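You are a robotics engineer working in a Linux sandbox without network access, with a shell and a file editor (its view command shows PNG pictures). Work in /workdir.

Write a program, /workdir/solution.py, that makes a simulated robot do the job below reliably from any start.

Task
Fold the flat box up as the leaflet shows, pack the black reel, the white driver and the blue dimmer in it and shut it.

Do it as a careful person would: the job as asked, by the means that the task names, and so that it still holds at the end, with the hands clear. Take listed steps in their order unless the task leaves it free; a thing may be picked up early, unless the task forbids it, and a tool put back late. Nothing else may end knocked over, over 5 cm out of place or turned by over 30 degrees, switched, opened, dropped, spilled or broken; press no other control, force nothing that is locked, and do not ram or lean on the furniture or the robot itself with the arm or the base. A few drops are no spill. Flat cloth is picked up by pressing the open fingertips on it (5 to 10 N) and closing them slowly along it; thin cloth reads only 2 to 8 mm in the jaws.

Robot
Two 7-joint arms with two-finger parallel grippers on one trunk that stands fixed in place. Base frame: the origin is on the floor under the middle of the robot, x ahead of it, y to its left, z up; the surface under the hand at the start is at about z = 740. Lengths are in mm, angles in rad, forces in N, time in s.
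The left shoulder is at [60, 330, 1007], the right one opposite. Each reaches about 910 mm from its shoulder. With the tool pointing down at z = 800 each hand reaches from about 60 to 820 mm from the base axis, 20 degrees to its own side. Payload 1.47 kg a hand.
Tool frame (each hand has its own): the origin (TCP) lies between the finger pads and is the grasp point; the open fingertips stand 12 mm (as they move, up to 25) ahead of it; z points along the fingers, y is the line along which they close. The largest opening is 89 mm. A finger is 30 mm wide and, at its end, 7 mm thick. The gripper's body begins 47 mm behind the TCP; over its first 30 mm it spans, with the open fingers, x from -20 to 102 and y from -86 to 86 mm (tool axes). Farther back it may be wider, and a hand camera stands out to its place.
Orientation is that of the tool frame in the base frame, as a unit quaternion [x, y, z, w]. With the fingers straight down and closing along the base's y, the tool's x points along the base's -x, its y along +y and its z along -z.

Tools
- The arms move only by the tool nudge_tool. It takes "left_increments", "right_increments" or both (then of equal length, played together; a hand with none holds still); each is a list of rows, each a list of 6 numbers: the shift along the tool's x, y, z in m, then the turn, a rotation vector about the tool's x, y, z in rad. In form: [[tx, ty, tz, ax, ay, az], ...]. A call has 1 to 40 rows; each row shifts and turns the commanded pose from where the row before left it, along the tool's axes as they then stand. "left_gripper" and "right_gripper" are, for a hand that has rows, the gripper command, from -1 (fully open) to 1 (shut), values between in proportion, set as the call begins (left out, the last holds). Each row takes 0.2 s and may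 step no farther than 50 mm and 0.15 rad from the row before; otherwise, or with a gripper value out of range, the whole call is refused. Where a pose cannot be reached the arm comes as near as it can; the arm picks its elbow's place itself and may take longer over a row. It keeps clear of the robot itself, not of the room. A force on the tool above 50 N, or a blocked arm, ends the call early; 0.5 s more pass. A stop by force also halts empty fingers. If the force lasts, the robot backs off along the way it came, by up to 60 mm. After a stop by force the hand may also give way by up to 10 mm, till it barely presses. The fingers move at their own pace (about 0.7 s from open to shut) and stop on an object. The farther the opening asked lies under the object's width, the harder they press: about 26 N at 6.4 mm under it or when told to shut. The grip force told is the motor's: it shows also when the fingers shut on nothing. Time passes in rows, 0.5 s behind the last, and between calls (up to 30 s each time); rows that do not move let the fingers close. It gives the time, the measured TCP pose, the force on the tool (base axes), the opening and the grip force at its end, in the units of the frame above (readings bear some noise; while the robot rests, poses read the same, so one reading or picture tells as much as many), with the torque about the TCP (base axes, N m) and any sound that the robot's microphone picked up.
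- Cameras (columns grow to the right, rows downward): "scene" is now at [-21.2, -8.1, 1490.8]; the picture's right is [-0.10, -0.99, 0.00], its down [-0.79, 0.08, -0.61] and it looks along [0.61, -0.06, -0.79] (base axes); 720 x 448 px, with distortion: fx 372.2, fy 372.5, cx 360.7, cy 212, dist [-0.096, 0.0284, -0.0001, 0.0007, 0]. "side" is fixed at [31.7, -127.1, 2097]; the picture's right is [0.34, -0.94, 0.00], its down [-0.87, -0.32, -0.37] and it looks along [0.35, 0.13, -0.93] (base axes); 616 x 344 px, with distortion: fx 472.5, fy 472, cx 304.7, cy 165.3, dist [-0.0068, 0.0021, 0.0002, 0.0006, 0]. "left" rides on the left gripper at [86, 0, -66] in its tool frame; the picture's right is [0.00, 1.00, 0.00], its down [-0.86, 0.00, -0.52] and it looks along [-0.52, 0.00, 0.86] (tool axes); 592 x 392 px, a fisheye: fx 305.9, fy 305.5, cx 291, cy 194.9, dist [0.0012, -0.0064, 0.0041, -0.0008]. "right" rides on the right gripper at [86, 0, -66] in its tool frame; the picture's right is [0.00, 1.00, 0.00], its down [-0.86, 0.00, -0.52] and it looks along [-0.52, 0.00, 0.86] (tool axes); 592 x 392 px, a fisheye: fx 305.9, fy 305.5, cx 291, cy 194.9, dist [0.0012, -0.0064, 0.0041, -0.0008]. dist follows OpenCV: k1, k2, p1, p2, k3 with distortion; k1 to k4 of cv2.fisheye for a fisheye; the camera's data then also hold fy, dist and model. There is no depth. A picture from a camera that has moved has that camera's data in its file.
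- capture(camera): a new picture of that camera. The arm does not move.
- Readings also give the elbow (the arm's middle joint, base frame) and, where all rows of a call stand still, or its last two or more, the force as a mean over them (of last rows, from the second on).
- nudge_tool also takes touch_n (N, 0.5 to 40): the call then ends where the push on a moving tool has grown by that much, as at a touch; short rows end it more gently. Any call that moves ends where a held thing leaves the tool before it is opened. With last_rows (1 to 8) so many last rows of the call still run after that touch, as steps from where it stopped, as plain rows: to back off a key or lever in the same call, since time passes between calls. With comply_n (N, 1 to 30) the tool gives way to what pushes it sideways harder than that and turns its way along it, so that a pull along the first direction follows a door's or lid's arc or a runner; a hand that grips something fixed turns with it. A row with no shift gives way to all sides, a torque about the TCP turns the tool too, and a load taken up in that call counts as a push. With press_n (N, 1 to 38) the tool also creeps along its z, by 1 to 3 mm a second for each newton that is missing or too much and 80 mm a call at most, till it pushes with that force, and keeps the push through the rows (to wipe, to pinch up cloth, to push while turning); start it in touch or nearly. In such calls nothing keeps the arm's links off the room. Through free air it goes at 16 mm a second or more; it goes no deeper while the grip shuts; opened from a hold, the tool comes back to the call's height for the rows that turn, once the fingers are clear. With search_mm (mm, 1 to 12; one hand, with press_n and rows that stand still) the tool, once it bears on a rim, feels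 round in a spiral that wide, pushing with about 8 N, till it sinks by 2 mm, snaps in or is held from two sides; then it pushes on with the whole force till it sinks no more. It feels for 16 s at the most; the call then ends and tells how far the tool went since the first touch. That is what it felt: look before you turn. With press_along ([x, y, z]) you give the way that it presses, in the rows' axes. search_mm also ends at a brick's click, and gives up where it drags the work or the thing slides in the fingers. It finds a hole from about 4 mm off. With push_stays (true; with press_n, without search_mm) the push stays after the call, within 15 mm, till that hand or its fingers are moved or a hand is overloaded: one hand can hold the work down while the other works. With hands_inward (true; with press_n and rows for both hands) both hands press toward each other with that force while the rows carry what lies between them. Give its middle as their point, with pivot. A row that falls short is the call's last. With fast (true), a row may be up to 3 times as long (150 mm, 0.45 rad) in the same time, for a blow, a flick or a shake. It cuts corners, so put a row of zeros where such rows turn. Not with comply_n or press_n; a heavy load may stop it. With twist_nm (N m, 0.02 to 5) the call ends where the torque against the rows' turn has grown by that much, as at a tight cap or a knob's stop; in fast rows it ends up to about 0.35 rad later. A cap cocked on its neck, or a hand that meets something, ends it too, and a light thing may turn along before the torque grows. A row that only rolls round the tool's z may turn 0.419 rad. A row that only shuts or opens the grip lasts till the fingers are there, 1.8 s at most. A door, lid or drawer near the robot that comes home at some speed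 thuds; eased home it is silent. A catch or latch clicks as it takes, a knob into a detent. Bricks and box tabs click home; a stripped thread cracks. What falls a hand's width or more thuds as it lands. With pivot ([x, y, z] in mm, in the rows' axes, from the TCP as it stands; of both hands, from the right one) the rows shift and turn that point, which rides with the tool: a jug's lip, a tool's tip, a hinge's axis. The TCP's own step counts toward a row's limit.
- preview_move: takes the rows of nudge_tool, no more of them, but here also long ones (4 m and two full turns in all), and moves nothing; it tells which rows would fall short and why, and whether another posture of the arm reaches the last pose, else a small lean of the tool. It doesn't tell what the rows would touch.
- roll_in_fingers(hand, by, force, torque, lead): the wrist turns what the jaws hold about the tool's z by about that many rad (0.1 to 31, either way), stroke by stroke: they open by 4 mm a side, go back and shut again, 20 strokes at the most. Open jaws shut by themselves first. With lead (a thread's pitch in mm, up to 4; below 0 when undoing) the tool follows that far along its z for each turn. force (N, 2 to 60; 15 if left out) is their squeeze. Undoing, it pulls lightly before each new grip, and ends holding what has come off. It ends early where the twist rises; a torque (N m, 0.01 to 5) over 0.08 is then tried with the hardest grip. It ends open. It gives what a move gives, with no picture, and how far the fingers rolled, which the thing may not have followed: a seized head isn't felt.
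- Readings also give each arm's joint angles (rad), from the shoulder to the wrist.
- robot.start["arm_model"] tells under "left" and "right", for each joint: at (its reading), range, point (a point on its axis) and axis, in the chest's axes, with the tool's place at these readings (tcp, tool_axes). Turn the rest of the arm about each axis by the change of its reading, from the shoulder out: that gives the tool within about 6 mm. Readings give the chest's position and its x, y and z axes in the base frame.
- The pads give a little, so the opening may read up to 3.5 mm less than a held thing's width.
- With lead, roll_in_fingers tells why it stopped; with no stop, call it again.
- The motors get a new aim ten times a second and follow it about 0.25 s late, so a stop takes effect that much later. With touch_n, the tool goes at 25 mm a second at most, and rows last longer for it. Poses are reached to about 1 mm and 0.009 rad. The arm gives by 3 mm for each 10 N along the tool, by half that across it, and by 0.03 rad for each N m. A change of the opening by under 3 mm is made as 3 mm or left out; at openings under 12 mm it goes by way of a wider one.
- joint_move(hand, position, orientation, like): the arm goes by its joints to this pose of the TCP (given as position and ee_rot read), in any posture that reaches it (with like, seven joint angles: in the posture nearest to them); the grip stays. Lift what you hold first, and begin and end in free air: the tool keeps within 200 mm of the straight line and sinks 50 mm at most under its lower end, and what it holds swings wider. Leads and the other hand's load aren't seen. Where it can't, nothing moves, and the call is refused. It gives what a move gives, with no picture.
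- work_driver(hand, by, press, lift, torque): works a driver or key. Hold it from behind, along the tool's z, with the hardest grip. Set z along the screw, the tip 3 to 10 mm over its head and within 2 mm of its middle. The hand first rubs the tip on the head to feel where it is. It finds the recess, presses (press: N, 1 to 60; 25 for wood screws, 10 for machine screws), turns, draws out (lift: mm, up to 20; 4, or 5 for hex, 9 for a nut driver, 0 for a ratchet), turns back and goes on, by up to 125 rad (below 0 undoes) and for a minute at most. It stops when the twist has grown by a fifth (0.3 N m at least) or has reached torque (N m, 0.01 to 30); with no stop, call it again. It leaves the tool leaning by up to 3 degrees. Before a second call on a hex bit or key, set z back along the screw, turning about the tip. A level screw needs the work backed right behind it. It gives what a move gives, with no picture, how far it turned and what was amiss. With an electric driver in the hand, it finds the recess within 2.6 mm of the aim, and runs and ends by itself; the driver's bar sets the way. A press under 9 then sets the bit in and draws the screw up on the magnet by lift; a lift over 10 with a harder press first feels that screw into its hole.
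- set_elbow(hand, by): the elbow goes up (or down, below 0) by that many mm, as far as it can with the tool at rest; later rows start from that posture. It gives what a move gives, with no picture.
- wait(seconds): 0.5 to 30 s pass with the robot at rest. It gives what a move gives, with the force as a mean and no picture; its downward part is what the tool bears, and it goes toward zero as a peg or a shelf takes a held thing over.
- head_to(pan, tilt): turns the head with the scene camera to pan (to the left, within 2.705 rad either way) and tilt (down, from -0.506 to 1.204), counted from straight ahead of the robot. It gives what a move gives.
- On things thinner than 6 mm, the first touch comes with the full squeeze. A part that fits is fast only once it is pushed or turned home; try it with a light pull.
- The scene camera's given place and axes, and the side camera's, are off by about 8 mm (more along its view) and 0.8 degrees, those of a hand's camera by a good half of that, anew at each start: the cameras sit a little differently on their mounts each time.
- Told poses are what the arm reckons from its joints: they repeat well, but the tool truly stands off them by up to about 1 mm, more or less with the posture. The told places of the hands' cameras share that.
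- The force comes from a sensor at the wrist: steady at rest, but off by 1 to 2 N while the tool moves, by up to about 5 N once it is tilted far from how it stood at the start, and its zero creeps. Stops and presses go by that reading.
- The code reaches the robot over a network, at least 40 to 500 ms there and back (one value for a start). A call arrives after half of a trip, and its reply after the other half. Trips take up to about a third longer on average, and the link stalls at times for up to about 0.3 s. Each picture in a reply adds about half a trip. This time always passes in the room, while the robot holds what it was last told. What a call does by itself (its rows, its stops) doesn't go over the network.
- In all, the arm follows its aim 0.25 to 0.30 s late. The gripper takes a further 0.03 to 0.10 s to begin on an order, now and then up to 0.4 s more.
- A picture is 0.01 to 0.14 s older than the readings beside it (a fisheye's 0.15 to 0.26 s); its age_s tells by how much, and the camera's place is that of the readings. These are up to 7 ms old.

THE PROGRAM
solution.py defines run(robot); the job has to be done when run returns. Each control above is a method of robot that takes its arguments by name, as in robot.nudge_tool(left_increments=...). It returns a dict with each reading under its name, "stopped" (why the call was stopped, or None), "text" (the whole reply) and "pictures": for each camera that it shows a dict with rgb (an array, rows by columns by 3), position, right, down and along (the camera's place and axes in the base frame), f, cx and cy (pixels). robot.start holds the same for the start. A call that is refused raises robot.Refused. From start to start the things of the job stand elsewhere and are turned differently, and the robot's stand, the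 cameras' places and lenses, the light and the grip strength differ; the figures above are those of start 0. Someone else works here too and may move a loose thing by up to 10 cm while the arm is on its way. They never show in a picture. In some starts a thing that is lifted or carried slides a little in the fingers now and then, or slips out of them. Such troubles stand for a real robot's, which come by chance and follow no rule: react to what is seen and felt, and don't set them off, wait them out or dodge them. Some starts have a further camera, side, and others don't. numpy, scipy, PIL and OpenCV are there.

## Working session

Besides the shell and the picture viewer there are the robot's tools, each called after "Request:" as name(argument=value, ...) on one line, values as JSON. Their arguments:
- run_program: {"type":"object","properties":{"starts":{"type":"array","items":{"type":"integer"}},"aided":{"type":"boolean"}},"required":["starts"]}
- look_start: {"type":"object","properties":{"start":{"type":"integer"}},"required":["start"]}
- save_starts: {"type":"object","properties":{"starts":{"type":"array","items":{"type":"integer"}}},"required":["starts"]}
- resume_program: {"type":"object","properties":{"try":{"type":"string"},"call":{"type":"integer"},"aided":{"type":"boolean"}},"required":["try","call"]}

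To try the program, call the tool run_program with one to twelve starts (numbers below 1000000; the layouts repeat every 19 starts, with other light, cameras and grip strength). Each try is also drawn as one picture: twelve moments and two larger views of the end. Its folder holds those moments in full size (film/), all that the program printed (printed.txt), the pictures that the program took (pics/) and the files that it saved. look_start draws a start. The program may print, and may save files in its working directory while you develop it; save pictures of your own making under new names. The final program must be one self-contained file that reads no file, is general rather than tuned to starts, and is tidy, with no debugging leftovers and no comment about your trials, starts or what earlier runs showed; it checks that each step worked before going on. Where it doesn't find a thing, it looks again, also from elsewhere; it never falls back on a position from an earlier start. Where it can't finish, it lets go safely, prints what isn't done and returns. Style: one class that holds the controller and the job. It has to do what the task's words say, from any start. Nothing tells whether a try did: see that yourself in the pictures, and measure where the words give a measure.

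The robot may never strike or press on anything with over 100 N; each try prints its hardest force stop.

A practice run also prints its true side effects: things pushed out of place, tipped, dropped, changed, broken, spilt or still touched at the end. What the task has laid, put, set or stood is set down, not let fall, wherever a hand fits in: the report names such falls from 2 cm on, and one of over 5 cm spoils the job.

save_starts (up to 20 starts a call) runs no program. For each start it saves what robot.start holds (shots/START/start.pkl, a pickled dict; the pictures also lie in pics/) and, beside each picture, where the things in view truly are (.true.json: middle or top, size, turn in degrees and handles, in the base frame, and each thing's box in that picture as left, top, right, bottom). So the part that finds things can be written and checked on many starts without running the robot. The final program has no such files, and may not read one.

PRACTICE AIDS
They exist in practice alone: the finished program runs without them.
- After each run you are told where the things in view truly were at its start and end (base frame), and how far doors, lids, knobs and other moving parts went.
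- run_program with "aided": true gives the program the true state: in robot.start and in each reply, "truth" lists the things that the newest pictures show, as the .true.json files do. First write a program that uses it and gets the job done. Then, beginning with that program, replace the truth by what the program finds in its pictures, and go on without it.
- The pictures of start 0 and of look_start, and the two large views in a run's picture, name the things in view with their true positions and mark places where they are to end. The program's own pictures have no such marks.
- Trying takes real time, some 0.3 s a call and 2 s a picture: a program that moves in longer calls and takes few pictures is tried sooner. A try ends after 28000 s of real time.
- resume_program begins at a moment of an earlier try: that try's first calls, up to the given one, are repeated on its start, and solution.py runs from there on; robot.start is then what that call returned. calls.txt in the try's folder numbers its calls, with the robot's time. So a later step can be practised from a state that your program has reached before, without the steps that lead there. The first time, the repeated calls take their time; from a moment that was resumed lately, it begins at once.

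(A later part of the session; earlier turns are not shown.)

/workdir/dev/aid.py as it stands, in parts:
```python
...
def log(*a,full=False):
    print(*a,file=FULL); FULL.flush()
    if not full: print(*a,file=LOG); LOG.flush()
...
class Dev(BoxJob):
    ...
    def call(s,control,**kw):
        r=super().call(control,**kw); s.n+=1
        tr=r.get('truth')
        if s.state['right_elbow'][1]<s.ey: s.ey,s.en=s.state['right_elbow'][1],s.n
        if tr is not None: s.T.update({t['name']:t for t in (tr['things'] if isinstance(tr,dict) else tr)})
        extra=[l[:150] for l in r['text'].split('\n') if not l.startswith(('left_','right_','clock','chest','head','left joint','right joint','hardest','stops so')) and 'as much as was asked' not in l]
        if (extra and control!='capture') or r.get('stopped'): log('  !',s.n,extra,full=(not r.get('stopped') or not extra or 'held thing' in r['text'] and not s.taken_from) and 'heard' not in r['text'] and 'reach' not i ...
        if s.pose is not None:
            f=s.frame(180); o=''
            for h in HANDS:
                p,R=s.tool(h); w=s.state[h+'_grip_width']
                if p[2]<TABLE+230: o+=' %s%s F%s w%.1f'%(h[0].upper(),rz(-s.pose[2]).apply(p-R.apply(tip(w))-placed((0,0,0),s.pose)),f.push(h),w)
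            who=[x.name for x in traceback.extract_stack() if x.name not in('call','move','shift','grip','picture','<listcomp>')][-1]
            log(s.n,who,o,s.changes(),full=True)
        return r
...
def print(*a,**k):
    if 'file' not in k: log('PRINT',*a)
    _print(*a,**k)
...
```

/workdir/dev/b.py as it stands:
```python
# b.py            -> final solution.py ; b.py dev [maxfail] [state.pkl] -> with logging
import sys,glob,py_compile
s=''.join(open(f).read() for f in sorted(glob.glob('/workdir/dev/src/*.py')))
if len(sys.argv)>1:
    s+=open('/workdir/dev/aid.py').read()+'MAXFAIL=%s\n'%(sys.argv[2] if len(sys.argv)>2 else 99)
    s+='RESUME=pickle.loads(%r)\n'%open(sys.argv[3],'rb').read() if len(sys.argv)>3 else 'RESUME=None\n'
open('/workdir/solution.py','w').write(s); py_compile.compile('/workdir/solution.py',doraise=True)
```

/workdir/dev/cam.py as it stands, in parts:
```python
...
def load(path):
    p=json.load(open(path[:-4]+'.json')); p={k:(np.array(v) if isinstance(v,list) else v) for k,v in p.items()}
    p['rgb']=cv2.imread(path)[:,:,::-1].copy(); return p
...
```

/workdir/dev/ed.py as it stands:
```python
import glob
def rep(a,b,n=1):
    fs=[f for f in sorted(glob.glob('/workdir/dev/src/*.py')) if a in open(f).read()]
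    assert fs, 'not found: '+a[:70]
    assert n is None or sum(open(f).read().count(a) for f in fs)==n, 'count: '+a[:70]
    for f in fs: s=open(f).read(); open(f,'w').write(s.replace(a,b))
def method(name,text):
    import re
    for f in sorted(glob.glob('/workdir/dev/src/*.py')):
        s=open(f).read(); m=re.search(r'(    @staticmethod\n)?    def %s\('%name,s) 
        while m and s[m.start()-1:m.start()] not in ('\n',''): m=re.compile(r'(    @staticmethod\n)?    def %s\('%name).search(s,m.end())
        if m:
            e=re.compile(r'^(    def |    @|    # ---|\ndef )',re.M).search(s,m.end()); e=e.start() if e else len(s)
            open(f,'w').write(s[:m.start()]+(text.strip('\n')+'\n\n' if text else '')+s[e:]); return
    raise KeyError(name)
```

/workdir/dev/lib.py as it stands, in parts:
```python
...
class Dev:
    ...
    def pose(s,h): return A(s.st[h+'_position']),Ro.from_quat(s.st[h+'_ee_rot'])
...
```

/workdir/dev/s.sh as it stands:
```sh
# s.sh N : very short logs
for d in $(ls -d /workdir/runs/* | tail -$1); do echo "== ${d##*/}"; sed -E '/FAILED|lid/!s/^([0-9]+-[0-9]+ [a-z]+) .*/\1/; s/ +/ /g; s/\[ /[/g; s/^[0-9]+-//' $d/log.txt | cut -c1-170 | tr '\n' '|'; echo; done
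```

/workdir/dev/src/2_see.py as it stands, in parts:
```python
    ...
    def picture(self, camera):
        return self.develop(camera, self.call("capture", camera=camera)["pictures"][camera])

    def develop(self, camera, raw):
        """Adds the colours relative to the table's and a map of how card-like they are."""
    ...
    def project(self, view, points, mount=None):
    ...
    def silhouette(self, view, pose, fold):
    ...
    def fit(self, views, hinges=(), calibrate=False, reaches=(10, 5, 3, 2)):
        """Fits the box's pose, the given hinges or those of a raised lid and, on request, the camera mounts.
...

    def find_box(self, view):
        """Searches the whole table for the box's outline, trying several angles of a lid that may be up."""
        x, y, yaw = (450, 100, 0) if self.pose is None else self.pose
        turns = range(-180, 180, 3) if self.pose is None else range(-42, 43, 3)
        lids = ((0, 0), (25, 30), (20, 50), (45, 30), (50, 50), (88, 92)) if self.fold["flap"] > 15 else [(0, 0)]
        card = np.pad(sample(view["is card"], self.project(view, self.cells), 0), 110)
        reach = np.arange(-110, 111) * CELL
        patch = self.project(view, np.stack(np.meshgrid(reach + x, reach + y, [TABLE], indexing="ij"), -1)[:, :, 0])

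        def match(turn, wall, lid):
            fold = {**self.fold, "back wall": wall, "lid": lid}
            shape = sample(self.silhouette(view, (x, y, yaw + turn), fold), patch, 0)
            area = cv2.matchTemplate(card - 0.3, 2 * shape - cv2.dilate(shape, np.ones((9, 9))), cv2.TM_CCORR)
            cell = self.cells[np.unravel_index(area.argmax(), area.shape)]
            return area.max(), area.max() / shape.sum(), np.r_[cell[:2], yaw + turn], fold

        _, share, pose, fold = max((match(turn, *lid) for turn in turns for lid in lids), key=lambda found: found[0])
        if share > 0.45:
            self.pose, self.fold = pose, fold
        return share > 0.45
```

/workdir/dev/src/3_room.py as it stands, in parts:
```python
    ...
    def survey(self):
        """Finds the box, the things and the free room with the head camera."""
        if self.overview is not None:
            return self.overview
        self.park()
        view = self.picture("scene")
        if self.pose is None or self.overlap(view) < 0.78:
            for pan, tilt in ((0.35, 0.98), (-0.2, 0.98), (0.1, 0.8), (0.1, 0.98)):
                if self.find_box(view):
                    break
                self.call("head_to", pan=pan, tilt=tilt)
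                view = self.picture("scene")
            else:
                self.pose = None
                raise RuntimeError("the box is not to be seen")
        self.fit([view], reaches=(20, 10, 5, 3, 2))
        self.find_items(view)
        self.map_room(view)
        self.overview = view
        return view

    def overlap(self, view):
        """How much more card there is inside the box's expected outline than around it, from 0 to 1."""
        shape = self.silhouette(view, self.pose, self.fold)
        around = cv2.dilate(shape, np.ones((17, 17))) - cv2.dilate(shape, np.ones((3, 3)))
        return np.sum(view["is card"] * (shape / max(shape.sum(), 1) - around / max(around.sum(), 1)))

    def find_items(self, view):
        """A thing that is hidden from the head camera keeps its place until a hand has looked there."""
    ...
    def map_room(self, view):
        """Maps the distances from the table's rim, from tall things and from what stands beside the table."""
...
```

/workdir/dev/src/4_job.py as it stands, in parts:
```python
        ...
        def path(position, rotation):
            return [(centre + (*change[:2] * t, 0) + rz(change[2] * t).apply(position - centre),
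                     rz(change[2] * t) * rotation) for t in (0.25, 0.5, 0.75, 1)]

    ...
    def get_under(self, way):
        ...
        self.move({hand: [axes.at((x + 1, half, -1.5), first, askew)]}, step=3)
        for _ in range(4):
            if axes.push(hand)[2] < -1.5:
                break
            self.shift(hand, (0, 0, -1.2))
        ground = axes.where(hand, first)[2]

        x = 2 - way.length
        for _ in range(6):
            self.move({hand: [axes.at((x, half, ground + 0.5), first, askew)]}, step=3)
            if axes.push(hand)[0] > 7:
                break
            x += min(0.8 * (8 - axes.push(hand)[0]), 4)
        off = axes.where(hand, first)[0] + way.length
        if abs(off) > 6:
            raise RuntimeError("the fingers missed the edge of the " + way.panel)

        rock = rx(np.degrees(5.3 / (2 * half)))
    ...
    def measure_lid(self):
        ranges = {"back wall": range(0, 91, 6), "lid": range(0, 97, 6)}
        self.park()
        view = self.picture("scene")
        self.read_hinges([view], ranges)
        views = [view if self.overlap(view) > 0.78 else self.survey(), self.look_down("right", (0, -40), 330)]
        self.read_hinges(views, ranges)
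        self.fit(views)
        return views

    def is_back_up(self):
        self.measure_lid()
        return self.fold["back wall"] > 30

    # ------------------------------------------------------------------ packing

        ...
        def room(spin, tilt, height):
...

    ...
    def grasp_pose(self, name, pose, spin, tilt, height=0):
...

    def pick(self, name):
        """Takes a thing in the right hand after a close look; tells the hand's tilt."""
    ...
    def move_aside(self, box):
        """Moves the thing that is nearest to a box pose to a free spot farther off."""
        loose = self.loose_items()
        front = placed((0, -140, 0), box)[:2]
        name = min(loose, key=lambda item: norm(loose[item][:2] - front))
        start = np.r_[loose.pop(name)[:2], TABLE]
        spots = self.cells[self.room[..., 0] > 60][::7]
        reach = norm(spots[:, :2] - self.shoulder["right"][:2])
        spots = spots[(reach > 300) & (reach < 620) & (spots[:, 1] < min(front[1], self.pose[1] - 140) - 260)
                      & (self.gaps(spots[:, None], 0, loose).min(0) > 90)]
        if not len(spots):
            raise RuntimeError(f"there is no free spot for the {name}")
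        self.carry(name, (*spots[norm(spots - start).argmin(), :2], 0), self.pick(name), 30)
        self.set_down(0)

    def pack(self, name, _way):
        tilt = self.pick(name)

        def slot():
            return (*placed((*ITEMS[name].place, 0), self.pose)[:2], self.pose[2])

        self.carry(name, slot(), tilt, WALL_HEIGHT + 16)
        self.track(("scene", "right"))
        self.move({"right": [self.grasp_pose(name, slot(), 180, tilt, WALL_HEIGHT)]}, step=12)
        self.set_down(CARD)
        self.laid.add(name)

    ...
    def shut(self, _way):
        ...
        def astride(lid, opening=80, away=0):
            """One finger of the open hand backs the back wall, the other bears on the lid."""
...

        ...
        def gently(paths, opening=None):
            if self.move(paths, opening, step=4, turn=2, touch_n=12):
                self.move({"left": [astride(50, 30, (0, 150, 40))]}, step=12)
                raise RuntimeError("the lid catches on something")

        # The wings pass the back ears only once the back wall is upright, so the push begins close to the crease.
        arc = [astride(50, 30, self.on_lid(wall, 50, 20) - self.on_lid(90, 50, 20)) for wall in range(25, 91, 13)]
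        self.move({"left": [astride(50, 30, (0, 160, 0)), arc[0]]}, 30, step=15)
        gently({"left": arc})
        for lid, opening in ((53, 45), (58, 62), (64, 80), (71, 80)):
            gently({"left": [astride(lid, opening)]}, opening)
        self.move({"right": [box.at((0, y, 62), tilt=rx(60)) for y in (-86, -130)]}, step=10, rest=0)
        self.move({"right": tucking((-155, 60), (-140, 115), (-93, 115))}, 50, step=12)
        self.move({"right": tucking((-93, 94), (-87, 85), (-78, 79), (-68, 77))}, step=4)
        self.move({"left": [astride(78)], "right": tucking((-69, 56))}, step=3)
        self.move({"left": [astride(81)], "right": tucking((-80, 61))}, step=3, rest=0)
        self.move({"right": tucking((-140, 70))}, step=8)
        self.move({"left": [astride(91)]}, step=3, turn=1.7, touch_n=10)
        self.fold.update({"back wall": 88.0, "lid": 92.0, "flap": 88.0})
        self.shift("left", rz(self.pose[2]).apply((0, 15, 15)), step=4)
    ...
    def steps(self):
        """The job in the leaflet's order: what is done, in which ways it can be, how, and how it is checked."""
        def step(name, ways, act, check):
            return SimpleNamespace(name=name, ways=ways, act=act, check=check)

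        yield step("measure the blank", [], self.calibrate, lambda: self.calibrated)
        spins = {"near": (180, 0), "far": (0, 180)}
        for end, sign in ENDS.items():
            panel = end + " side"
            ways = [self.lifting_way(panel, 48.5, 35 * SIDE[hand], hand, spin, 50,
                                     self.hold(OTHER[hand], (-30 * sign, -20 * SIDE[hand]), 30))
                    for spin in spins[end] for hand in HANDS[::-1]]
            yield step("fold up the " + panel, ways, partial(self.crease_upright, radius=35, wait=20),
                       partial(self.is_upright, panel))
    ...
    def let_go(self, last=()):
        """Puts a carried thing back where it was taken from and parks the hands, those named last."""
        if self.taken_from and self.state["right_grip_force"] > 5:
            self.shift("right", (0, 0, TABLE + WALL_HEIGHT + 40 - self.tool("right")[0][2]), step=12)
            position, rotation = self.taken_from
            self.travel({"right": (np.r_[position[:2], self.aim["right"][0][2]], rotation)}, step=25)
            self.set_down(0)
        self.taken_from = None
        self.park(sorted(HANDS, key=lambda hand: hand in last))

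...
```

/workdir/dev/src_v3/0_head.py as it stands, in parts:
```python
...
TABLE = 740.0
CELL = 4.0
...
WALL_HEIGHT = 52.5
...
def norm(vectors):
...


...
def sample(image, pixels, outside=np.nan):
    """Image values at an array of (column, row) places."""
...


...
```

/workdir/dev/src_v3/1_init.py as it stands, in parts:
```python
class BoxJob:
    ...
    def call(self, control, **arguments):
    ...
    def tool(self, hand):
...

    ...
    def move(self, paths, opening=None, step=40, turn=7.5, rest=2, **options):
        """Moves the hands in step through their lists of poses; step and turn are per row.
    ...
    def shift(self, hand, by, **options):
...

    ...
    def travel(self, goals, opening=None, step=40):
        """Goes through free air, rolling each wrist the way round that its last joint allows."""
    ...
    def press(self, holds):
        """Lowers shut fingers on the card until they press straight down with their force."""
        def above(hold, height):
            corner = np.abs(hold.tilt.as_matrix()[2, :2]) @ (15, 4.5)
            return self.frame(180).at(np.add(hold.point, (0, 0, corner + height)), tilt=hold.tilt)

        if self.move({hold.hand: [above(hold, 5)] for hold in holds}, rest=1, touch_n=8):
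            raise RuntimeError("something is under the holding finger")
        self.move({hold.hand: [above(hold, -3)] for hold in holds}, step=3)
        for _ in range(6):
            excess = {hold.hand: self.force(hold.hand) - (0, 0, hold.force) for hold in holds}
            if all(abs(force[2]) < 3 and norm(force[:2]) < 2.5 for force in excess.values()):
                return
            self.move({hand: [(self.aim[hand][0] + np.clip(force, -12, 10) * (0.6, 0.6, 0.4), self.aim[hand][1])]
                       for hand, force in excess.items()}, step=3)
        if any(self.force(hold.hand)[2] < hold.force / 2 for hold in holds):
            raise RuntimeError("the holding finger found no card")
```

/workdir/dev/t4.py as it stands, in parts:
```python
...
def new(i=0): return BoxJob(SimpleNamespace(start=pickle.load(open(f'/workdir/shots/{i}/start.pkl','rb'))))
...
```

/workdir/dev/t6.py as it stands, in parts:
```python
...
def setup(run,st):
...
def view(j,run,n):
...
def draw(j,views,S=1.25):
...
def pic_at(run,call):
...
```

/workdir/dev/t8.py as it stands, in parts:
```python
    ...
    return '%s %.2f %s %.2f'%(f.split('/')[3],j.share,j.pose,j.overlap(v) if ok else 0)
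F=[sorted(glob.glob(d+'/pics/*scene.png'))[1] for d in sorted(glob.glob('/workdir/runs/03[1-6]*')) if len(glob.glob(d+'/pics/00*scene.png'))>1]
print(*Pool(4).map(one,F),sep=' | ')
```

```bash
cd /workdir && for r in 52 39 45; do grep -E " (gently|shut) " runs/047_start$r/full.txt | sed -E 's/(reel|iver|mmer)\[[^]]*\]\/[-0-9]+//g; s/ +/ /g' | cut -c1-170 | tail -8; echo; done; grep -E " (gently|shut) " runs/047_start40/full.txt | sed -E 's/(reel|iver|mmer)\[[^]]*\]\/[-0-9]+//g; s/ +/ /g' | cut -c1-170 | tail -12; awk '$1>=464 && $1<=473' runs/047_start40/full.txt | cut -c1-160; grep -A1 "! 48[0-9]" runs/047_start40/full.txt | cut -c1-200
```

```text
477 shut L[ 0.9 53.2 57.9] F[-0.2 -0.7 -0.7] w79.9 R[ -1.2 -129.4 61.5] F[ 0. -0.1 -0.1] w0.0 L=65 [424. 127. -13.]
478 shut L[ 0.8 53.3 58.1] F[ 0.2 -0.2 -1. ] w80.5 R[ 0.5 -76.5 135. ] F[ 0. -0.1 -0. ] w50.4 
479 shut L[ 0.9 56. 58. ] F[ 0. -3.8 1.1] w81.2 R[ 0.4 -54.5 95. ] F[-0.5 4.5 -1.3] w51.1 BW=86 NBE=90 FBE=90 L=79 F=91 [427. 142. -12.]
480 shut L[ 1.1 54.1 53.2] F[ 0. -4.6 0.7] w81.2 R[ 0. -55.2 75.2] F[-0.1 3.9 -2.5] w50.8 BW=87 NBE=90 FBE=90 L=85 F=94 [427. 143. -13.]
481 shut L[ 0.1 50.8 51.1] F[-0.1 -0.1 0.3] w79.9 R[ -0.6 -63.5 79.6] F[ 0.1 -0.2 0.5] w50.4 F=91 [425. 139. -12.]
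482 shut L[ 0.2 51. 51.1] F[-0. -0.3 0.3] w79.9 R[ 1.1 -124.3 89.7] F[-0. -0.3 -0. ] w50.4 
483 shut L[ 1. 47.7 44.3] F[-0. 0.5 -0.4] w80.5 R[ 1. -124.2 89.7] F[-0.1 -0.2 -0. ] w50.4 BW=88 L=93 F=86 [425. 138. -13.]
484 shut L[-0. 63.9 59.6] F[0.2 0.2 0.3] w79.9 R[ 0.9 -124.1 89.7] F[-0.1 -0.2 0.1] w50.4 

454 shut L[ 0.7 53.4 58. ] F[ 0.4 -1.5 -0.6] w79.6 R[ 0.2 -130.3 62.6] F[-0.3 -0.1 0.3] w0.0 [455. 147. 18.]
455 shut L[ 0.7 53.4 58. ] F[ 0.3 -0.9 -0.6] w79.6 R[ 0.3 -76.3 134.6] F[0.2 0.6 0.3] w50.4 
456 shut L[ 0.5 54.1 57.5] F[ 0.4 -3.7 0.8] w80.0 R[ 0.7 -53.5 96.1] F[ 0.5 4. -0.6] w50.8 BW=86 FBE=91 NBE=90 L=77 F=98 [454. 151. 18.]
457 shut L[ 0.4 53. 52.9] F[-0.1 -3.8 1.1] w80.0 R[ 0.6 -54.7 76.9] F[ 1.4 4. -3.8] w50.4 BW=86 FBE=90 NBE=89 L=82 F=100
458 shut L[ 0.9 50.5 52.8] F[-0. -2. -2.1] w80.0 R[ 0.1 -63.8 80.2] F[ 0.3 0.5 -0. ] w50.4 F=92 [454. 149. 18.]
459 shut L[ 0.6 50.6 52.4] F[-0.3 -0.9 -1.9] w80.0 R[ -0.1 -123.8 88.7] F[0.4 0.3 0.3] w50.4 
460 shut L[ 0.7 49.1 44.7] F[ 0.8 -1.2 0.1] w79.6 R[ -0.1 -123.8 88.7] F[0.4 0.3 0.5] w50.4 BW=88 L=93 F=87
461 shut L[ 0.4 64.3 59.4] F[ 0.6 -1.3 0.7] w79.6 R[ -0.2 -123.9 88.7] F[0.1 0.2 0.4] w50.4 

454 shut L[ 0.4 52.7 58.5] F[ 0.4 0.2 -1.6] w79.9 R[ -0.5 -129.8 61.7] F[ 0.2 -0.1 0.2] w0.0 IW=91 F=51 [440. 40. -1.]
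455 shut L[ 0.5 52.8 58.4] F[-0.1 0.4 -1.3] w79.9 R[ 0.6 -76.1 135.1] F[ 0. -0.2 0.5] w50.0 
456 shut L[ 0.5 53.7 57.9] F[-0.2 -2.2 0.3] w80.5 R[ 0. -53.4 96. ] F[-0.3 2.9 -0.6] w50.4 BW=87 L=73 F=100 [440. 41. -1.]
457 shut L[ 0.6 52. 53.9] F[ 0.1 -2.6 -0.7] w80.5 R[ -0.3 -54.7 76.9] F[ 1.4 3.6 -4.1] w50.4 L=80 F=102
458 shut L[ 0.9 50.4 52.7] F[-0.1 -0.9 -2.3] w79.9 R[ -0.2 -63.7 80.2] F[ 0. -0.2 0.4] w50.0 L=82 F=93 [440. 40. -1.]
459 shut L[ 0.9 50.6 52.6] F[-0.1 -1.3 -2. ] w79.9 R[ -0.1 -124.8 88.9] F[ 0.1 -0.4 0.1] w50.0 
460 shut L[ 0.5 48.2 45.3] F[-0.1 0.1 -0.4] w79.9 R[ 0. -124.7 88.9] F[ 0.1 -0.4 0.3] w50.0 FBE=90 NBE=90 L=93 F=87 [440. 38. -1.]
461 shut L[-0.5 63.5 59.3] F[-0.4 0.1 0.3] w79.9 R[ 0. -124.7 88.8] F[ 0.1 -0.3 0.3] w50.0 

511 gently L[ 0.4 74.9 55.2] F[ 0.6 -1.5 1.1] w44.9 R[ 1. -80.9 54.8] F[ 0. 1. -13.1] w0.0 L=58
512 gently L[ 0.3 65.7 59.2] F[ 0.1 -1.5 0.9] w61.9 R[ 1. -80.9 54.8] F[ 0. 1.1 -13.1] w0.0 L=62
513 gently L[ 0.6 55.9 61.4] F[-0.5 -0.6 -0.4] w80.2 R[ 1. -80.9 54.8] F[ -0.1 1. -13.1] w0.0 BW=87 L=67
514 gently L[-0. 53. 57.] F[-0.2 -0.5 -0.8] w80.2 R[ 1. -80.9 54.8] F[ -0. 0.9 -13.1] w0.0 BW=88 L=73
515 shut L[ 0.1 53. 56.7] F[ 0.1 -0.6 -0.5] w79.9 R[ 0.8 -129.8 62.4] F[ 0.1 0.1 -0. ] w0.0 BW=87 L=74 [394. 100. 12.]
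516 shut L[ 0.1 53.1 56.8] F[-0.1 -0.7 -0.4] w80.2 R[ -0.9 -77. 133.8] F[-0. 0.4 -0.4] w50.0 
517 shut L[ 0.2 53.9 57.1] F[-0.2 -3. 0.2] w80.9 R[ 1.5 -53.8 97. ] F[ 0. 3.8 -0.9] w50.7 BW=86 F=98 L=76 [394. 101. 12.]
518 shut L[ 0.1 52. 52.5] F[-0.9 -3.1 -0. ] w80.9 R[ 1.3 -54. 76.4] F[ 1.8 3.8 -3.7] w50.3 BW=86 F=104 L=82 FWg=94
519 shut L[-0.1 49.4 51. ] F[ 0.3 -0.7 -2.4] w80.2 R[ 0.6 -63.6 80.5] F[-0. 0.4 -0.4] w50.0 F=91 L=84 [394. 99. 12.]
520 shut L[-0.2 49.5 50.7] F[-0.3 -0. -2.1] w80.2 R[ 0.2 -124.3 89.7] F[ 0. 0.2 -0.5] w50.0 NWg=93
521 shut L[ 0.7 49.2 44. ] F[-0.2 -0.5 -0.4] w79.9 R[ 0.2 -124.2 89.5] F[-0. 0.3 -0.3] w50.0 BW=88 F=86 L=94
522 shut L[-0.8 62.4 58.8] F[-0.2 0.2 -0. ] w79.9 R[ 0.2 -124.2 89.5] F[-0. 0.3 -0.3] w50.0 
464 look_down  R[ -9.1 -54.8 171.3] F[-0. -0. -0.] w88.4 
465 travel  
466 survey  
466   at [391.5 100.1  11.9] err [ 0.5  0.1 -0.1] margins [15.]
467 travel  R[ -0.6 -81.1 108.7] F[ 0.5 -0.2  1. ] w0.0 
468 travel  L[ -0.3 280.6 190.1] F[0.3 0.1 0.1] w29.9 R[ -0.6 -81.2 108.7] F[-0.1  0.1 -0.1] w0.0 
469 track  L[ -0.3 280.6 190.1] F[-0. -0. -0.] w29.9 R[ -0.6 -81.2 108.7] F[-0.1  0.1 -0.1] w0.0 
470 track  L[ -0.3 280.6 190.1] F[-0. -0. -0.] w29.9 R[ -0.6 -81.2 108.7] F[-0.1  0.1 -0.1] w0.0 
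470 TRACK [ 0.5  0.1 -0.1] [0.6 0.7 0.3]
471 press  L[  1.4 280.1 190.3] F[-0.1  0.   0.1] w29.9 R[ -0.2 -81.4  61.5] F[-0.  -0.2 -0. ] w0.0 
472 press  L[  1.3 280.  190.3] F[-0.  -0.1 -0. ] w29.9 R[ -0.3 -80.6  56. ] F[ 1.4  0.4 -4.2] w0.0 
473 press  L[  1.2 280.  190.3] F[-0.1  0.   0.1] w29.9 R[ -0.4 -80.   55.2] F[  2.4   0.8 -11.5] w0.0 
464-498 lid FAILED BW53/52 L52/52 F40/40 NBE89/89 FBE89/90
  ! 486 ['stopped in row 3 (left hand): the held thing left the tool; the commanded pose is now the measured one']
486 shut  L[ 0.5 50.1 50.1] F[-0.6 -0.3 -1.1] w79.2 R[  0.1 -86.9  83.9] F[-0.  -0.  -0.3] w60.5 BW=90 F=51 L=82
```

```bash
cd /workdir && for d in runs/04[3567]*; do echo -n "${d##*/} "; grep -E " gently " $d/full.txt | head -5 | python3 -c "
import sys,re
for l in sys.stdin:
    F=re.search(r'F\[([^]]*)\]',l).group(1).split(); print('F%.0f,%.0f'%(float(F[1]),float(F[2])),' '.join(re.findall(r'\b(?:L|BW|NWg|FWg|FS|NS)=\d+',l)),end=' | ')
print()"; done
```

```text
043_start3 F-2,-0 BW=91 L=40 | F-2,-1 L=48 | F-1,-1 L=54 | F-0,-1 L=62 | F-1,-1 L=69 | 
043_start4 
043_start5 F-5,-4 BW=91 L=38 | F-3,-1 L=31 | F-4,-0 L=38 | F-5,-0 L=51 | F-4,-1 L=63 | 
043_start6 F-2,-1 BW=91 L=40 | F-2,-0 L=46 | F-2,-1 L=54 | F-0,-1 L=61 | F-0,-2 L=69 | 
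045_start10 F-5,-3 BW=91 L=37 | F-2,-2 L=38 | F-2,-1 L=39 | F-2,-1 L=52 | F-1,-1 L=65 | 
045_start11 
045_start12 F-6,-4 BW=91 L=31 | F-3,-0 L=25 | F-3,-0 L=35 | F-3,-0 L=48 | F-2,-1 L=60 | 
045_start13 F-3,-1 BW=91 L=46 | F-2,0 L=51 | F-1,-0 L=57 | F-0,-1 L=63 | F-1,-1 L=70 | 
045_start14 
045_start9 F-3,-1 BW=91 L=38 | F-2,-1 L=45 | F-2,-1 L=54 | F-1,-1 L=61 | F-0,-1 L=69 | 
046_start11 F-5,-4 BW=91 L=36 | F-3,-1 L=34 | F-3,-0 L=39 | F-4,-0 L=52 | F-2,-1 L=64 | 
046_start16 F-2,-1 BW=91 L=45 | F-1,-1 L=51 | F-2,-1 L=57 | F-2,-1 L=63 | F-2,-0 L=70 | 
046_start17 F-2,-0 BW=91 L=43 | F-1,-1 L=49 | F-1,-1 L=56 | F-1,-1 L=62 | F-2,-2 L=70 | 
047_start38 F-3,-0 BW=91 L=42 | F-1,-1 L=49 | F-0,-1 L=56 | F0,-2 L=63 | F-1,-3 L=70 | 
047_start39 F-4,-2 BW=91 L=40 | F-2,-1 L=41 | F-3,-0 L=45 | F-3,-0 L=56 | F-2,-0 L=68 | 
047_start40 F-6,-4 BW=91 L=36 | F-3,-2 L=32 | F-3,-0 L=38 | F-4,-1 L=51 | F-4,-0 L=63 | 
047_start45 F-3,-2 BW=91 L=40 | F-2,-1 L=47 | F-2,-1 L=54 | F-1,-1 L=62 | F-0,-1 L=69 | 
047_start46 
047_start52 F-4,-3 BW=91 L=35 | F-3,-2  | F-4,-0 L=38 | F-2,-1 L=51 | F-2,-1 L=63 | 
047_start53 
047_start56 F-3,-1 BW=91 L=31 | F-2,-2 L=39 | F-2,-1 L=44 | F-2,-1 L=55 | F-2,-1 L=66 | 
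```

```bash
cd /workdir/dev && grep -E "^4(2[4-9]|3[0-6]) " ../runs/047_start46/full.txt | cut -c1-100 | grep -E "survey|is_packed"; cat > /tmp/a.py <<'EOF'
import sys; sys.path.insert(0,'/workdir/dev')
from t6 import *
run='047_start46'
j=setup(run,412); print(j.pose,{k:round(v) for k,v in j.fold.items()})
v=view(j,run,pic_at(run,430)); p=j.pose.copy()
for r in ((20,10,5,3,2),(10,5,3,2),(5,3,2)):
    j.pose=p.copy(); print(r,j.fit([v],reaches=r),j.pose,j.overlap(v))
j.pose=p.copy(); j.fit([v],reaches=(20,10,5,3,2))
draw(j,[v],3); im=cv2.imread('/workdir/dev/a.png'); cv2.imwrite('/workdir/dev/a.png',im[300:850,500:1150])
EOF
python3 /tmp/a.py
```

```text
430 survey  
434 survey  
[431.1 112.5   0.5] {'floor': 0, 'front wall': 88, 'wall top': 85, 'inner wall': 95, 'back wall': 43, 'lid': 24, 'flap': 50, 'near side': 91, 'near front ear': 92, 'near back ear': 89, 'near wing': 93, 'far side': 91, 'far front ear': 92, 'far back ear': 92, 'far wing': 94}
(20, 10, 5, 3, 2) 484 [430.9 112.3   0.4] 0.74658036
(10, 5, 3, 2) 484 [430.9 112.3   0.4] 0.74658036
(5, 3, 2) 484 [430.9 112.3   0.4] 0.74658036
```

View /workdir/dev/a.png

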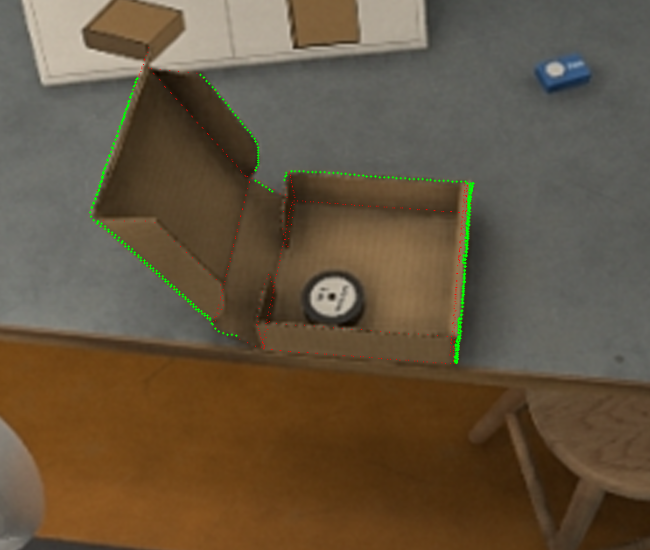

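```bash
cd /workdir && cat > /tmp/e.py <<'EOF'
exec(open('/workdir/dev/ed.py').read())
method('find_box','''
    def search_box(self, view):
        """The pose and folds that match the box's outline best, anywhere on the table, with a lid that may be up."""
        x, y, yaw = (450, 100, 0) if self.pose is None else self.pose
        turns = range(-180, 180, 3) if self.pose is None else range(-42, 43, 3)
        lids = ((0, 0), (25, 30), (20, 50), (45, 25), (50, 50), (88, 92)) if self.fold["flap"] > 15 else [(0, 0)]
        card = np.pad(sample(view["is card"], self.project(view, self.cells), 0), 110)
        reach = np.arange(-110, 111) * CELL
        patch = self.project(view, np.stack(np.meshgrid(reach + x, reach + y, [TABLE], indexing="ij"), -1)[:, :, 0])

        def match(turn, wall, lid):
            fold = {**self.fold, "back wall": wall, "lid": lid}
            shape = sample(self.silhouette(view, (x, y, yaw + turn), fold), patch, 0)
            area = cv2.matchTemplate(card - 0.3, 2 * shape - cv2.dilate(shape, np.ones((9, 9))), cv2.TM_CCORR)
            cell = self.cells[np.unravel_index(area.argmax(), area.shape)]
            return area.max(), np.r_[cell[:2], yaw + turn], fold

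        lids = {*lids, (self.fold["back wall"], self.fold["lid"])}
        return max((match(turn, *lid) for turn in turns for lid in lids), key=lambda found: found[0])[1:]

    def find_box(self, view):
        """Fits the box where it was and, if it may have moved, where a search finds it; keeps the better fit."""
        before = self.pose, self.fold
        guesses = [] if self.pose is None else [before]
        if not guesses or self.overlap(view) < 0.78:
            guesses.append(self.search_box(view))
        best, least = before, 0.5
        for self.pose, self.fold in guesses:
            self.fit([view], reaches=(20, 10, 5, 3, 2))
            if self.overlap(view) > least:
                best, least = (self.pose, self.fold), self.overlap(view) + 0.02
        self.pose, self.fold = best
        return best is not before
''')
rep('''        view = self.picture("scene")
        if self.pose is None or self.overlap(view) < 0.78:
            for pan, tilt in ((0.35, 0.98), (-0.2, 0.98), (0.1, 0.8), (0.1, 0.98)):
                if self.find_box(view):
                    break
                self.call("head_to", pan=pan, tilt=tilt)
                view = self.picture("scene")
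            else:
                self.pose = None
                raise RuntimeError("the box is not to be seen")
        self.fit([view], reaches=(20, 10, 5, 3, 2))
''','''        for pan, tilt in ((0.35, 0.98), (-0.2, 0.98), (0.1, 0.8), (0.1, 0.98)):
            view = self.picture("scene")
            if self.find_box(view):
                break
            self.call("head_to", pan=pan, tilt=tilt)
        else:
            self.pose = None
            raise RuntimeError("the box is not to be seen")
''')
method('carry','''
    def carry(self, target):
        """Carries a thing to a tool pose, turning it in front of the box, clear of leaflet, lid and shoulder."""
        (position, rotation), width = self.aim["right"], self.state["right_grip_width"]
        corner = np.r_[self.pose[0] + 40, min(position[1], target[0][1], self.pose[1] - 100), target[0][2]]
        self.move({"right": [(np.r_[position[:2], corner[2]], rotation)]}, step=12)
        for pose in (corner, rotation), (corner, target[1]), target:
            self.travel({"right": pose}, step=25)
            if abs(self.state["right_grip_width"] - width) > 3.5:
                raise RuntimeError("it slipped out of the jaws")
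''')
rep('''        self.carry(name, (*spots[norm(spots - start).argmin(), :2], 0), self.pick(name), 30)
''','''        self.carry(self.grasp_pose(name, (*spots[norm(spots - start).argmin(), :2], 0), 180, self.pick(name), 30))
''')
rep('''        self.carry(name, slot(), tilt, WALL_HEIGHT + 16)
''','''        self.carry(self.grasp_pose(name, slot(), 180, tilt, WALL_HEIGHT + 16))
''')
rep('''            self.shift("right", (0, 0, TABLE + WALL_HEIGHT + 40 - self.tool("right")[0][2]), step=12)
            position, rotation = self.taken_from
            self.travel({"right": (np.r_[position[:2], self.aim["right"][0][2]], rotation)}, step=25)
''','''            position, rotation = self.taken_from
            self.carry((np.r_[position[:2], TABLE + WALL_HEIGHT + 40], rotation))
''')
rep('''        for _ in range(6):
            excess = {hold''','''        for gain in (1, 0.8, 0.6, 0.5, 0.5, 0.5):
            excess = {hold''')
rep('''            self.move({hand: [(self.aim[hand][0] + np.clip(force, -12, 10) * (0.6, 0.6, 0.4), self.aim[hand][1])]
''','''            give = gain * np.array([0.6, 0.6, 0.4])
            self.move({hand: [(self.aim[hand][0] + np.clip(force, -12, 10) * give, self.aim[hand][1])]
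''')
rep('''        for lid, opening in ((53, 45), (58, 62), (64, 80), (71, 80)):
            gently({"left": [astride(lid, opening)]}, opening)
''','''        for lid, opening in ((42, 45), (38, 62), (36, 80)):
            gently({"left": [astride(lid, opening)]}, opening)
        gently({"left": [astride(lid) for lid in (45, 54, 63, 71)]})
''')
EOF
python3 /tmp/e.py && python3 dev/b.py dev 0 runs/047_start40/state_464.pkl; grep -E "^(20[7-9]) " -A1 runs/047_start52/full.txt | cut -c1-150;  grep -E "^(41[89]|420) " -A1 runs/047_start40/full.txt | cut -c1-150; grep -h "slipped" -B6 runs/04[3-6]*/full.txt | cut -c1-150 | head -30
```

```text
207 rise  L[ 0.7 45.1  5.7] F[ 0.6  0.6 -2. ] w0.0 R[-111.7  -58.8  114.6] F[-0.1 -0.6  0.2] w0.0 
208 rise  L[  0.8  45.3 120. ] F[ 0.3  0.3 -0.1] w0.0 R[-111.8  -58.7  114.6] F[-0.1 -0.5  0.2] w0.0 
209 travel  
   J r [-73.  58. 134. 100. -45. 120. -38.] [491. 108. -85.] e2.5
418 set_down  R[-33.2  28.    8.9] F[-0.4 -0.1 -0.3] w68.3 
419 rise  R[-32.1  29.  121.7] F[-0.3 -0.8 -0.9] w68.3 
420 travel  
   J r [-80.  54. 133. 101. -41. 115. -42.] [491. 108. -85.] e2.0
```

Request:
resume_program(try="047_start40", call=464, aided=true)

```text
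start 40: the program ran to its end; ended at 1234 s after 31 calls; force stops 0; side effects: none; picture: runs/048_start40/film.png
truly, at the start (base frame, mm): flat box middle [369.0, 78.0, 741.0], turned -9.0 degrees; black reel middle [276.0, -172.0, 748.0], turned -74.0 degrees; flat box inside top [369.0, 80.0, 743.0], turned -9.0 degrees; white driver middle [387.0, -237.0, 749.0], turned -73.0 degrees; blue dimmer middle [533.0, -76.0, 749.0], turned 178.0 degrees; flat box right side middle [474.0, 62.0, 741.0], turned to 0.0 degrees (shut 90.0, open 0.0); flat box front wall middle [352.0, -32.0, 741.0], turned to -0.0 degrees (shut 90.0, open 0.0); flat box back wall middle [386.0, 188.0, 741.0], turned to -0.0 degrees (shut 90.0, open 0.0); flat box left side middle [264.0, 94.0, 741.0], turned to 0.0 degrees (shut 90.0, open 0.0); flat box wall top middle [348.0, -60.0, 741.0], turned to -0.0 degrees (shut 90.0, open 0.0); flat box right front ear middle [457.0, -49.0, 741.0], turned to -0.0 degrees (shut 90.0, open 0.0); flat box right back ear middle [490.0, 171.0, 741.0], turned to 0.0 degrees (shut 90.0, open 0.0); flat box inner wall middle [344.0, -87.0, 741.0], turned to 0.0 degrees (shut 90.0, open 0.0); flat box left front ear middle [247.0, -17.0, 741.0], turned to -0.0 degrees (shut 90.0, open 0.0); flat box left back ear middle [281.0, 203.0, 741.0], turned to 0.0 degrees (shut 90.0, open 0.0); box leaflet middle [647.0, 192.0, 873.0], turned -98.0 degrees
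truly, at the end (base frame, mm): flat box middle [392.0, 98.0, 741.0], turned 12.0 degrees; black reel middle [354.0, 120.0, 751.0], turned -62.0 degrees; flat box inside top [392.0, 100.0, 743.0], turned 12.0 degrees; white driver middle [401.0, 64.0, 752.0], turned 12.0 degrees; blue dimmer middle [416.0, 133.0, 752.0], turned 12.0 degrees; white tray middle [410.0, 628.0, 753.0], turned -90.0 degrees
truly, parts that move: flat box right side turns from 90 (shut) to 0 (open) degrees: 0 at the start, 0 to 160 on the way, 91.4 at the end; flat box front wall turns from 90 (shut) to 0 (open) degrees: -0 at the start, -0 to 90.7 on the way, 89.4 at the end; flat box back wall turns from 90 (shut) to 0 (open) degrees: -0 at the start, -0.7 to 90.7 on the way, 87.4 at the end; flat box left side turns from 90 (shut) to 0 (open) degrees: 0 at the start, 0 to 158.4 on the way, 90.4 at the end; flat box wall top turns from 90 (shut) to 0 (open) degrees: -0 at the start, -0 to 98.2 on the way, 87.9 at the end; flat box right front ear turns from 90 (shut) to 0 (open) degrees: -0 at the start, -75.9 to 161.1 on the way, 89.6 at the end; flat box right back ear turns from 90 (shut) to 0 (open) degrees: 0 at the start, -75.8 to 161.2 on the way, 89.5 at the end; flat box inner wall turns from 90 (shut) to 0 (open) degrees: 0 at the start, 0 to 108.9 on the way, 91.3 at the end
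The box is folded, packed and shut.
```

```bash
cd /workdir && cat > dev/sh.sh <<'EOF'
# sh.sh RUNPREFIX : shut lines
grep -hE " (gently|shut) " /workdir/runs/$1*/full.txt | sed -E 's/(reel|iver|mmer)\[[^]]*\]\/[-0-9]+//g; s/ +/ /g' | cut -c1-170
EOF
sh dev/sh.sh 048; cat dev/t4.py | head -30
```

```text
10 shut L[ 1.3 146.1 27.3] F[0.1 0.2 0.2] w29.9 R[ 0.1 -80.9 55.2] F[ 1.9 1. -12.3] w0.0 BW=46
11 gently L[-0. 82.3 52.6] F[ 1.2 -5.1 -4.3] w30.3 R[ 0.2 -80.9 55.2] F[ 1.8 1.1 -12.3] w0.0 L=36 NBE=93 FBE=93 BW=91
12 gently L[-0.5 77.3 57.8] F[-0.2 -2.2 0.4] w45.6 R[ 0.3 -80.8 55.2] F[ 1.5 1. -12.2] w0.0 L=28
13 gently L[-0.4 73.2 65.8] F[-0.1 -1.9 0.4] w62.6 R[ 0.4 -81. 55.2] F[ 1.6 1.2 -12.2] w0.0 L=29
14 gently L[-0.7 69.1 73.6] F[ 0.1 -1.6 0.1] w80.9 R[ 0.4 -81. 55.2] F[ 1.6 1.3 -12.3] w0.0 L=32
15 gently L[-0. 53.3 58.5] F[ 0.6 -0.3 -1.1] w80.9 R[ 0.4 -81. 55.2] F[ 1.5 1. -12.1] w0.0 L=68
16 shut L[ 0.2 53.5 58.5] F[ 0. -0.4 -1.1] w80.9 R[ -0.1 -130.8 61.4] F[-0.3 0.3 -0.1] w0.0 
17 shut L[ 0.2 53.5 58.4] F[-0.2 -0.3 -1. ] w80.9 R[ -0.3 -76.3 134.9] F[-0.4 0.6 -0.3] w49.6 
18 shut L[ 0.2 54.5 57.9] F[-0.1 -3.2 0.2] w81.3 R[ 0.8 -52.7 96.2] F[-0.7 3.6 -1.4] w50.0 F=100 L=75 NBE=92 FBE=92 BW=86 [391. 101. 13.]
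19 shut L[ 0. 52.9 53.4] F[-0.4 -3.2 0.4] w81.3 R[ 0.5 -53.3 76.5] F[ 0.8 3.7 -4.5] w50.0 F=104 L=82 NBE=90 FBE=91
20 shut L[ 0.1 50.5 52.4] F[-1.1 -0.9 -2.2] w79.9 R[ 0.7 -63.3 79.9] F[-0.2 0.4 -0.4] w49.6 F=92 L=83 FBE=90 [392. 98. 12.]
21 shut L[ 0.2 50.4 52.1] F[-0. -0. -2.3] w79.9 R[ 0.2 -123.4 89.1] F[-0.2 0.6 -0.3] w49.6 
22 shut L[-0.3 49.3 45.1] F[ 0.2 0.7 -2. ] w79.9 R[ 0.1 -123.3 89. ] F[-0.1 0.5 -0.3] w49.6 F=87 L=92 BW=87
23 shut L[-0.5 64.7 59.9] F[-0.4 0.1 -0.7] w79.6 R[ 0.1 -123.3 89. ] F[-0.1 0.5 -0.4] w49.6 
import pickle,time,sys,glob
sys.path.insert(0,'/workdir/dev')
from tr import truth
from cam import load
exec(''.join(open(f).read() for f in sorted(glob.glob('/workdir/dev/src/*.py'))))
np.set_printoptions(precision=0,suppress=True,linewidth=200)
def new(i=0): return BoxJob(SimpleNamespace(start=pickle.load(open(f'/workdir/shots/{i}/start.pkl','rb'))))
if __name__=='__main__':
    ims=[]
    for f in sys.argv[1:]:
        j=new(); v=j.develop('scene',load(f)); t=time.time()
        j.find_box(v); j.fit([v],reaches=(20,10,5,3,2)); j.find_items(v); j.map_room(v)
        print(f,j.pose,round(j.overlap(v),2),list(j.items.values()),round(time.time()-t,1))
        im=np.clip(sample(v['colour'],j.project(v,j.cells),0)*110,0,255).astype('u1')[:,:,::-1].copy()
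        for k,c in enumerate(((0,255,0),(0,0,255),(255,0,0))): im[abs(j.room[...,k]-4)<3]=c
        for p in j.items.values(): cv2.circle(im,(int((p[1]+700)/4),int((p[0]-100)/4)),12,(0,255,255),1)
        ims.append(im[::-1,::-1])
    while len(ims)%4: ims.append(ims[0]*0)
    cv2.imwrite('dev/a.png',np.vstack([np.hstack(ims[i:i+4]) for i in range(0,len(ims),4)]))
```

```bash
cd /workdir; cat > /tmp/a.py <<'EOF'
import sys,os,re; sys.path.insert(0,'/workdir/dev')
from t6 import *
seen={}
for d in sorted(glob.glob('/workdir/runs/0[34]*')):
    s=int(d.split('start')[1]); 
    if not os.path.exists(d+'/state_0.pkl') or not os.path.exists(d+'/log.txt'): continue
    if pickle.load(open(d+'/state_0.pkl','rb'))['step']!='measure the blank': continue
    seen[s%19]=d
ims=[]
for k,d in sorted(seen.items()):
    f=[p for p in sorted(glob.glob(d+'/pics/*scene.png')) if '000_' not in p][0]
    j=new(); v=j.develop('scene',load(f)); ok=j.find_box(v); j.find_items(v); j.map_room(v)
    t=j.cells[j.room[...,0]>0]; e=re.findall(r'elbow (\S+)',open(d+'/log.txt').read())
    print(k,ok,round(j.overlap(v),2),'front',t[:,0].min(),'y',t[:,1].min(),t[:,1].max(),'elbow',e, 'start elbow',pickle.load(open(f'/workdir/shots/{k}/start.pkl','rb'))['right_elbow'])
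for k in range(19):
    im=cv2.imread(f'/workdir/shots/{k}/pics/000_scene.png')[:,360:]; im=cv2.resize(im,None,fx=.55,fy=.55); cv2.putText(im,str(k),(5,20),0,.7,(0,0,255),2); ims.append(im)
ims+= [ims[0]*0]*2
cv2.imwrite('/workdir/dev/a.png',np.vstack([np.hstack(ims[i:i+7]) for i in range(0,21,7)]))
EOF
python3 /tmp/a.py
```

```text
0 True 0.94 front 352.0 y -640.0 500.0 elbow ['-445.0'] start elbow [59.1, -489.9, 1258.0]
1 True 0.94 front 252.0 y -584.0 564.0 elbow ['-465.0'] start elbow [63.9, -480.1, 1264.0]
2 True 0.98 front 204.0 y -700.0 516.0 elbow ['-533.9'] start elbow [154.9, -439.0, 1266.9]
3 True 0.97 front 356.0 y -684.0 452.0 elbow ['-417.0'] start elbow [57.8, -205.9, 1277.0]
4 True 0.83 front 244.0 y -600.0 560.0 elbow ['-522.1'] start elbow [32.9, -168.0, 1254.8]
5 True 0.94 front 220.0 y -596.0 520.0 elbow ['-488.2'] start elbow [46.9, -488.2, 1259.0]
6 True 0.96 front 256.0 y -588.0 568.0 elbow ['-421.0'] start elbow [93.0, -403.0, 1294.1]
7 True 0.98 front 256.0 y -684.0 464.0 elbow ['-456.2'] start elbow [42.0, -512.1, 1241.9]
8 True 0.78 front 364.0 y -480.0 688.0 elbow ['-450.9'] start elbow [72.9, -351.0, 1304.0]
9 True 0.95 front 300.0 y -528.0 612.0 elbow ['-541.9'] start elbow [44.0, -401.1, 1295.9]
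10 True 0.92 front 264.0 y -584.0 576.0 elbow ['-462.1'] start elbow [226.0, -454.0, 1221.1]
11 True 0.92 front 204.0 y -644.0 488.0 elbow ['-539.9'] start elbow [40.1, -512.9, 1241.1]
12 True 0.92 front 292.0 y -668.0 448.0 elbow ['-506.9'] start elbow [-38.0, -506.9, 1225.1]
13 True 0.97 front 192.0 y -620.0 508.0 elbow ['-502.0'] start elbow [49.0, -502.0, 1249.9]
14 True 0.95 front 292.0 y -460.0 656.0 elbow ['-540.2'] start elbow [83.9, -316.0, 1302.9]
15 True 0.97 front 200.0 y -604.0 536.0 elbow ['-610.0'] start elbow [84.1, -266.1, 1296.9]
16 True 0.9 front 356.0 y -572.0 572.0 elbow ['-426.0'] start elbow [93.2, -424.2, 1286.9]
17 True 0.97 front 320.0 y -548.0 588.0 elbow ['-432.2'] start elbow [85.9, -432.2, 1285.8]
18 True 0.98 front 332.0 y -556.0 592.0 elbow ['-428.0'] start elbow [88.0, -433.9, 1284.9]
```

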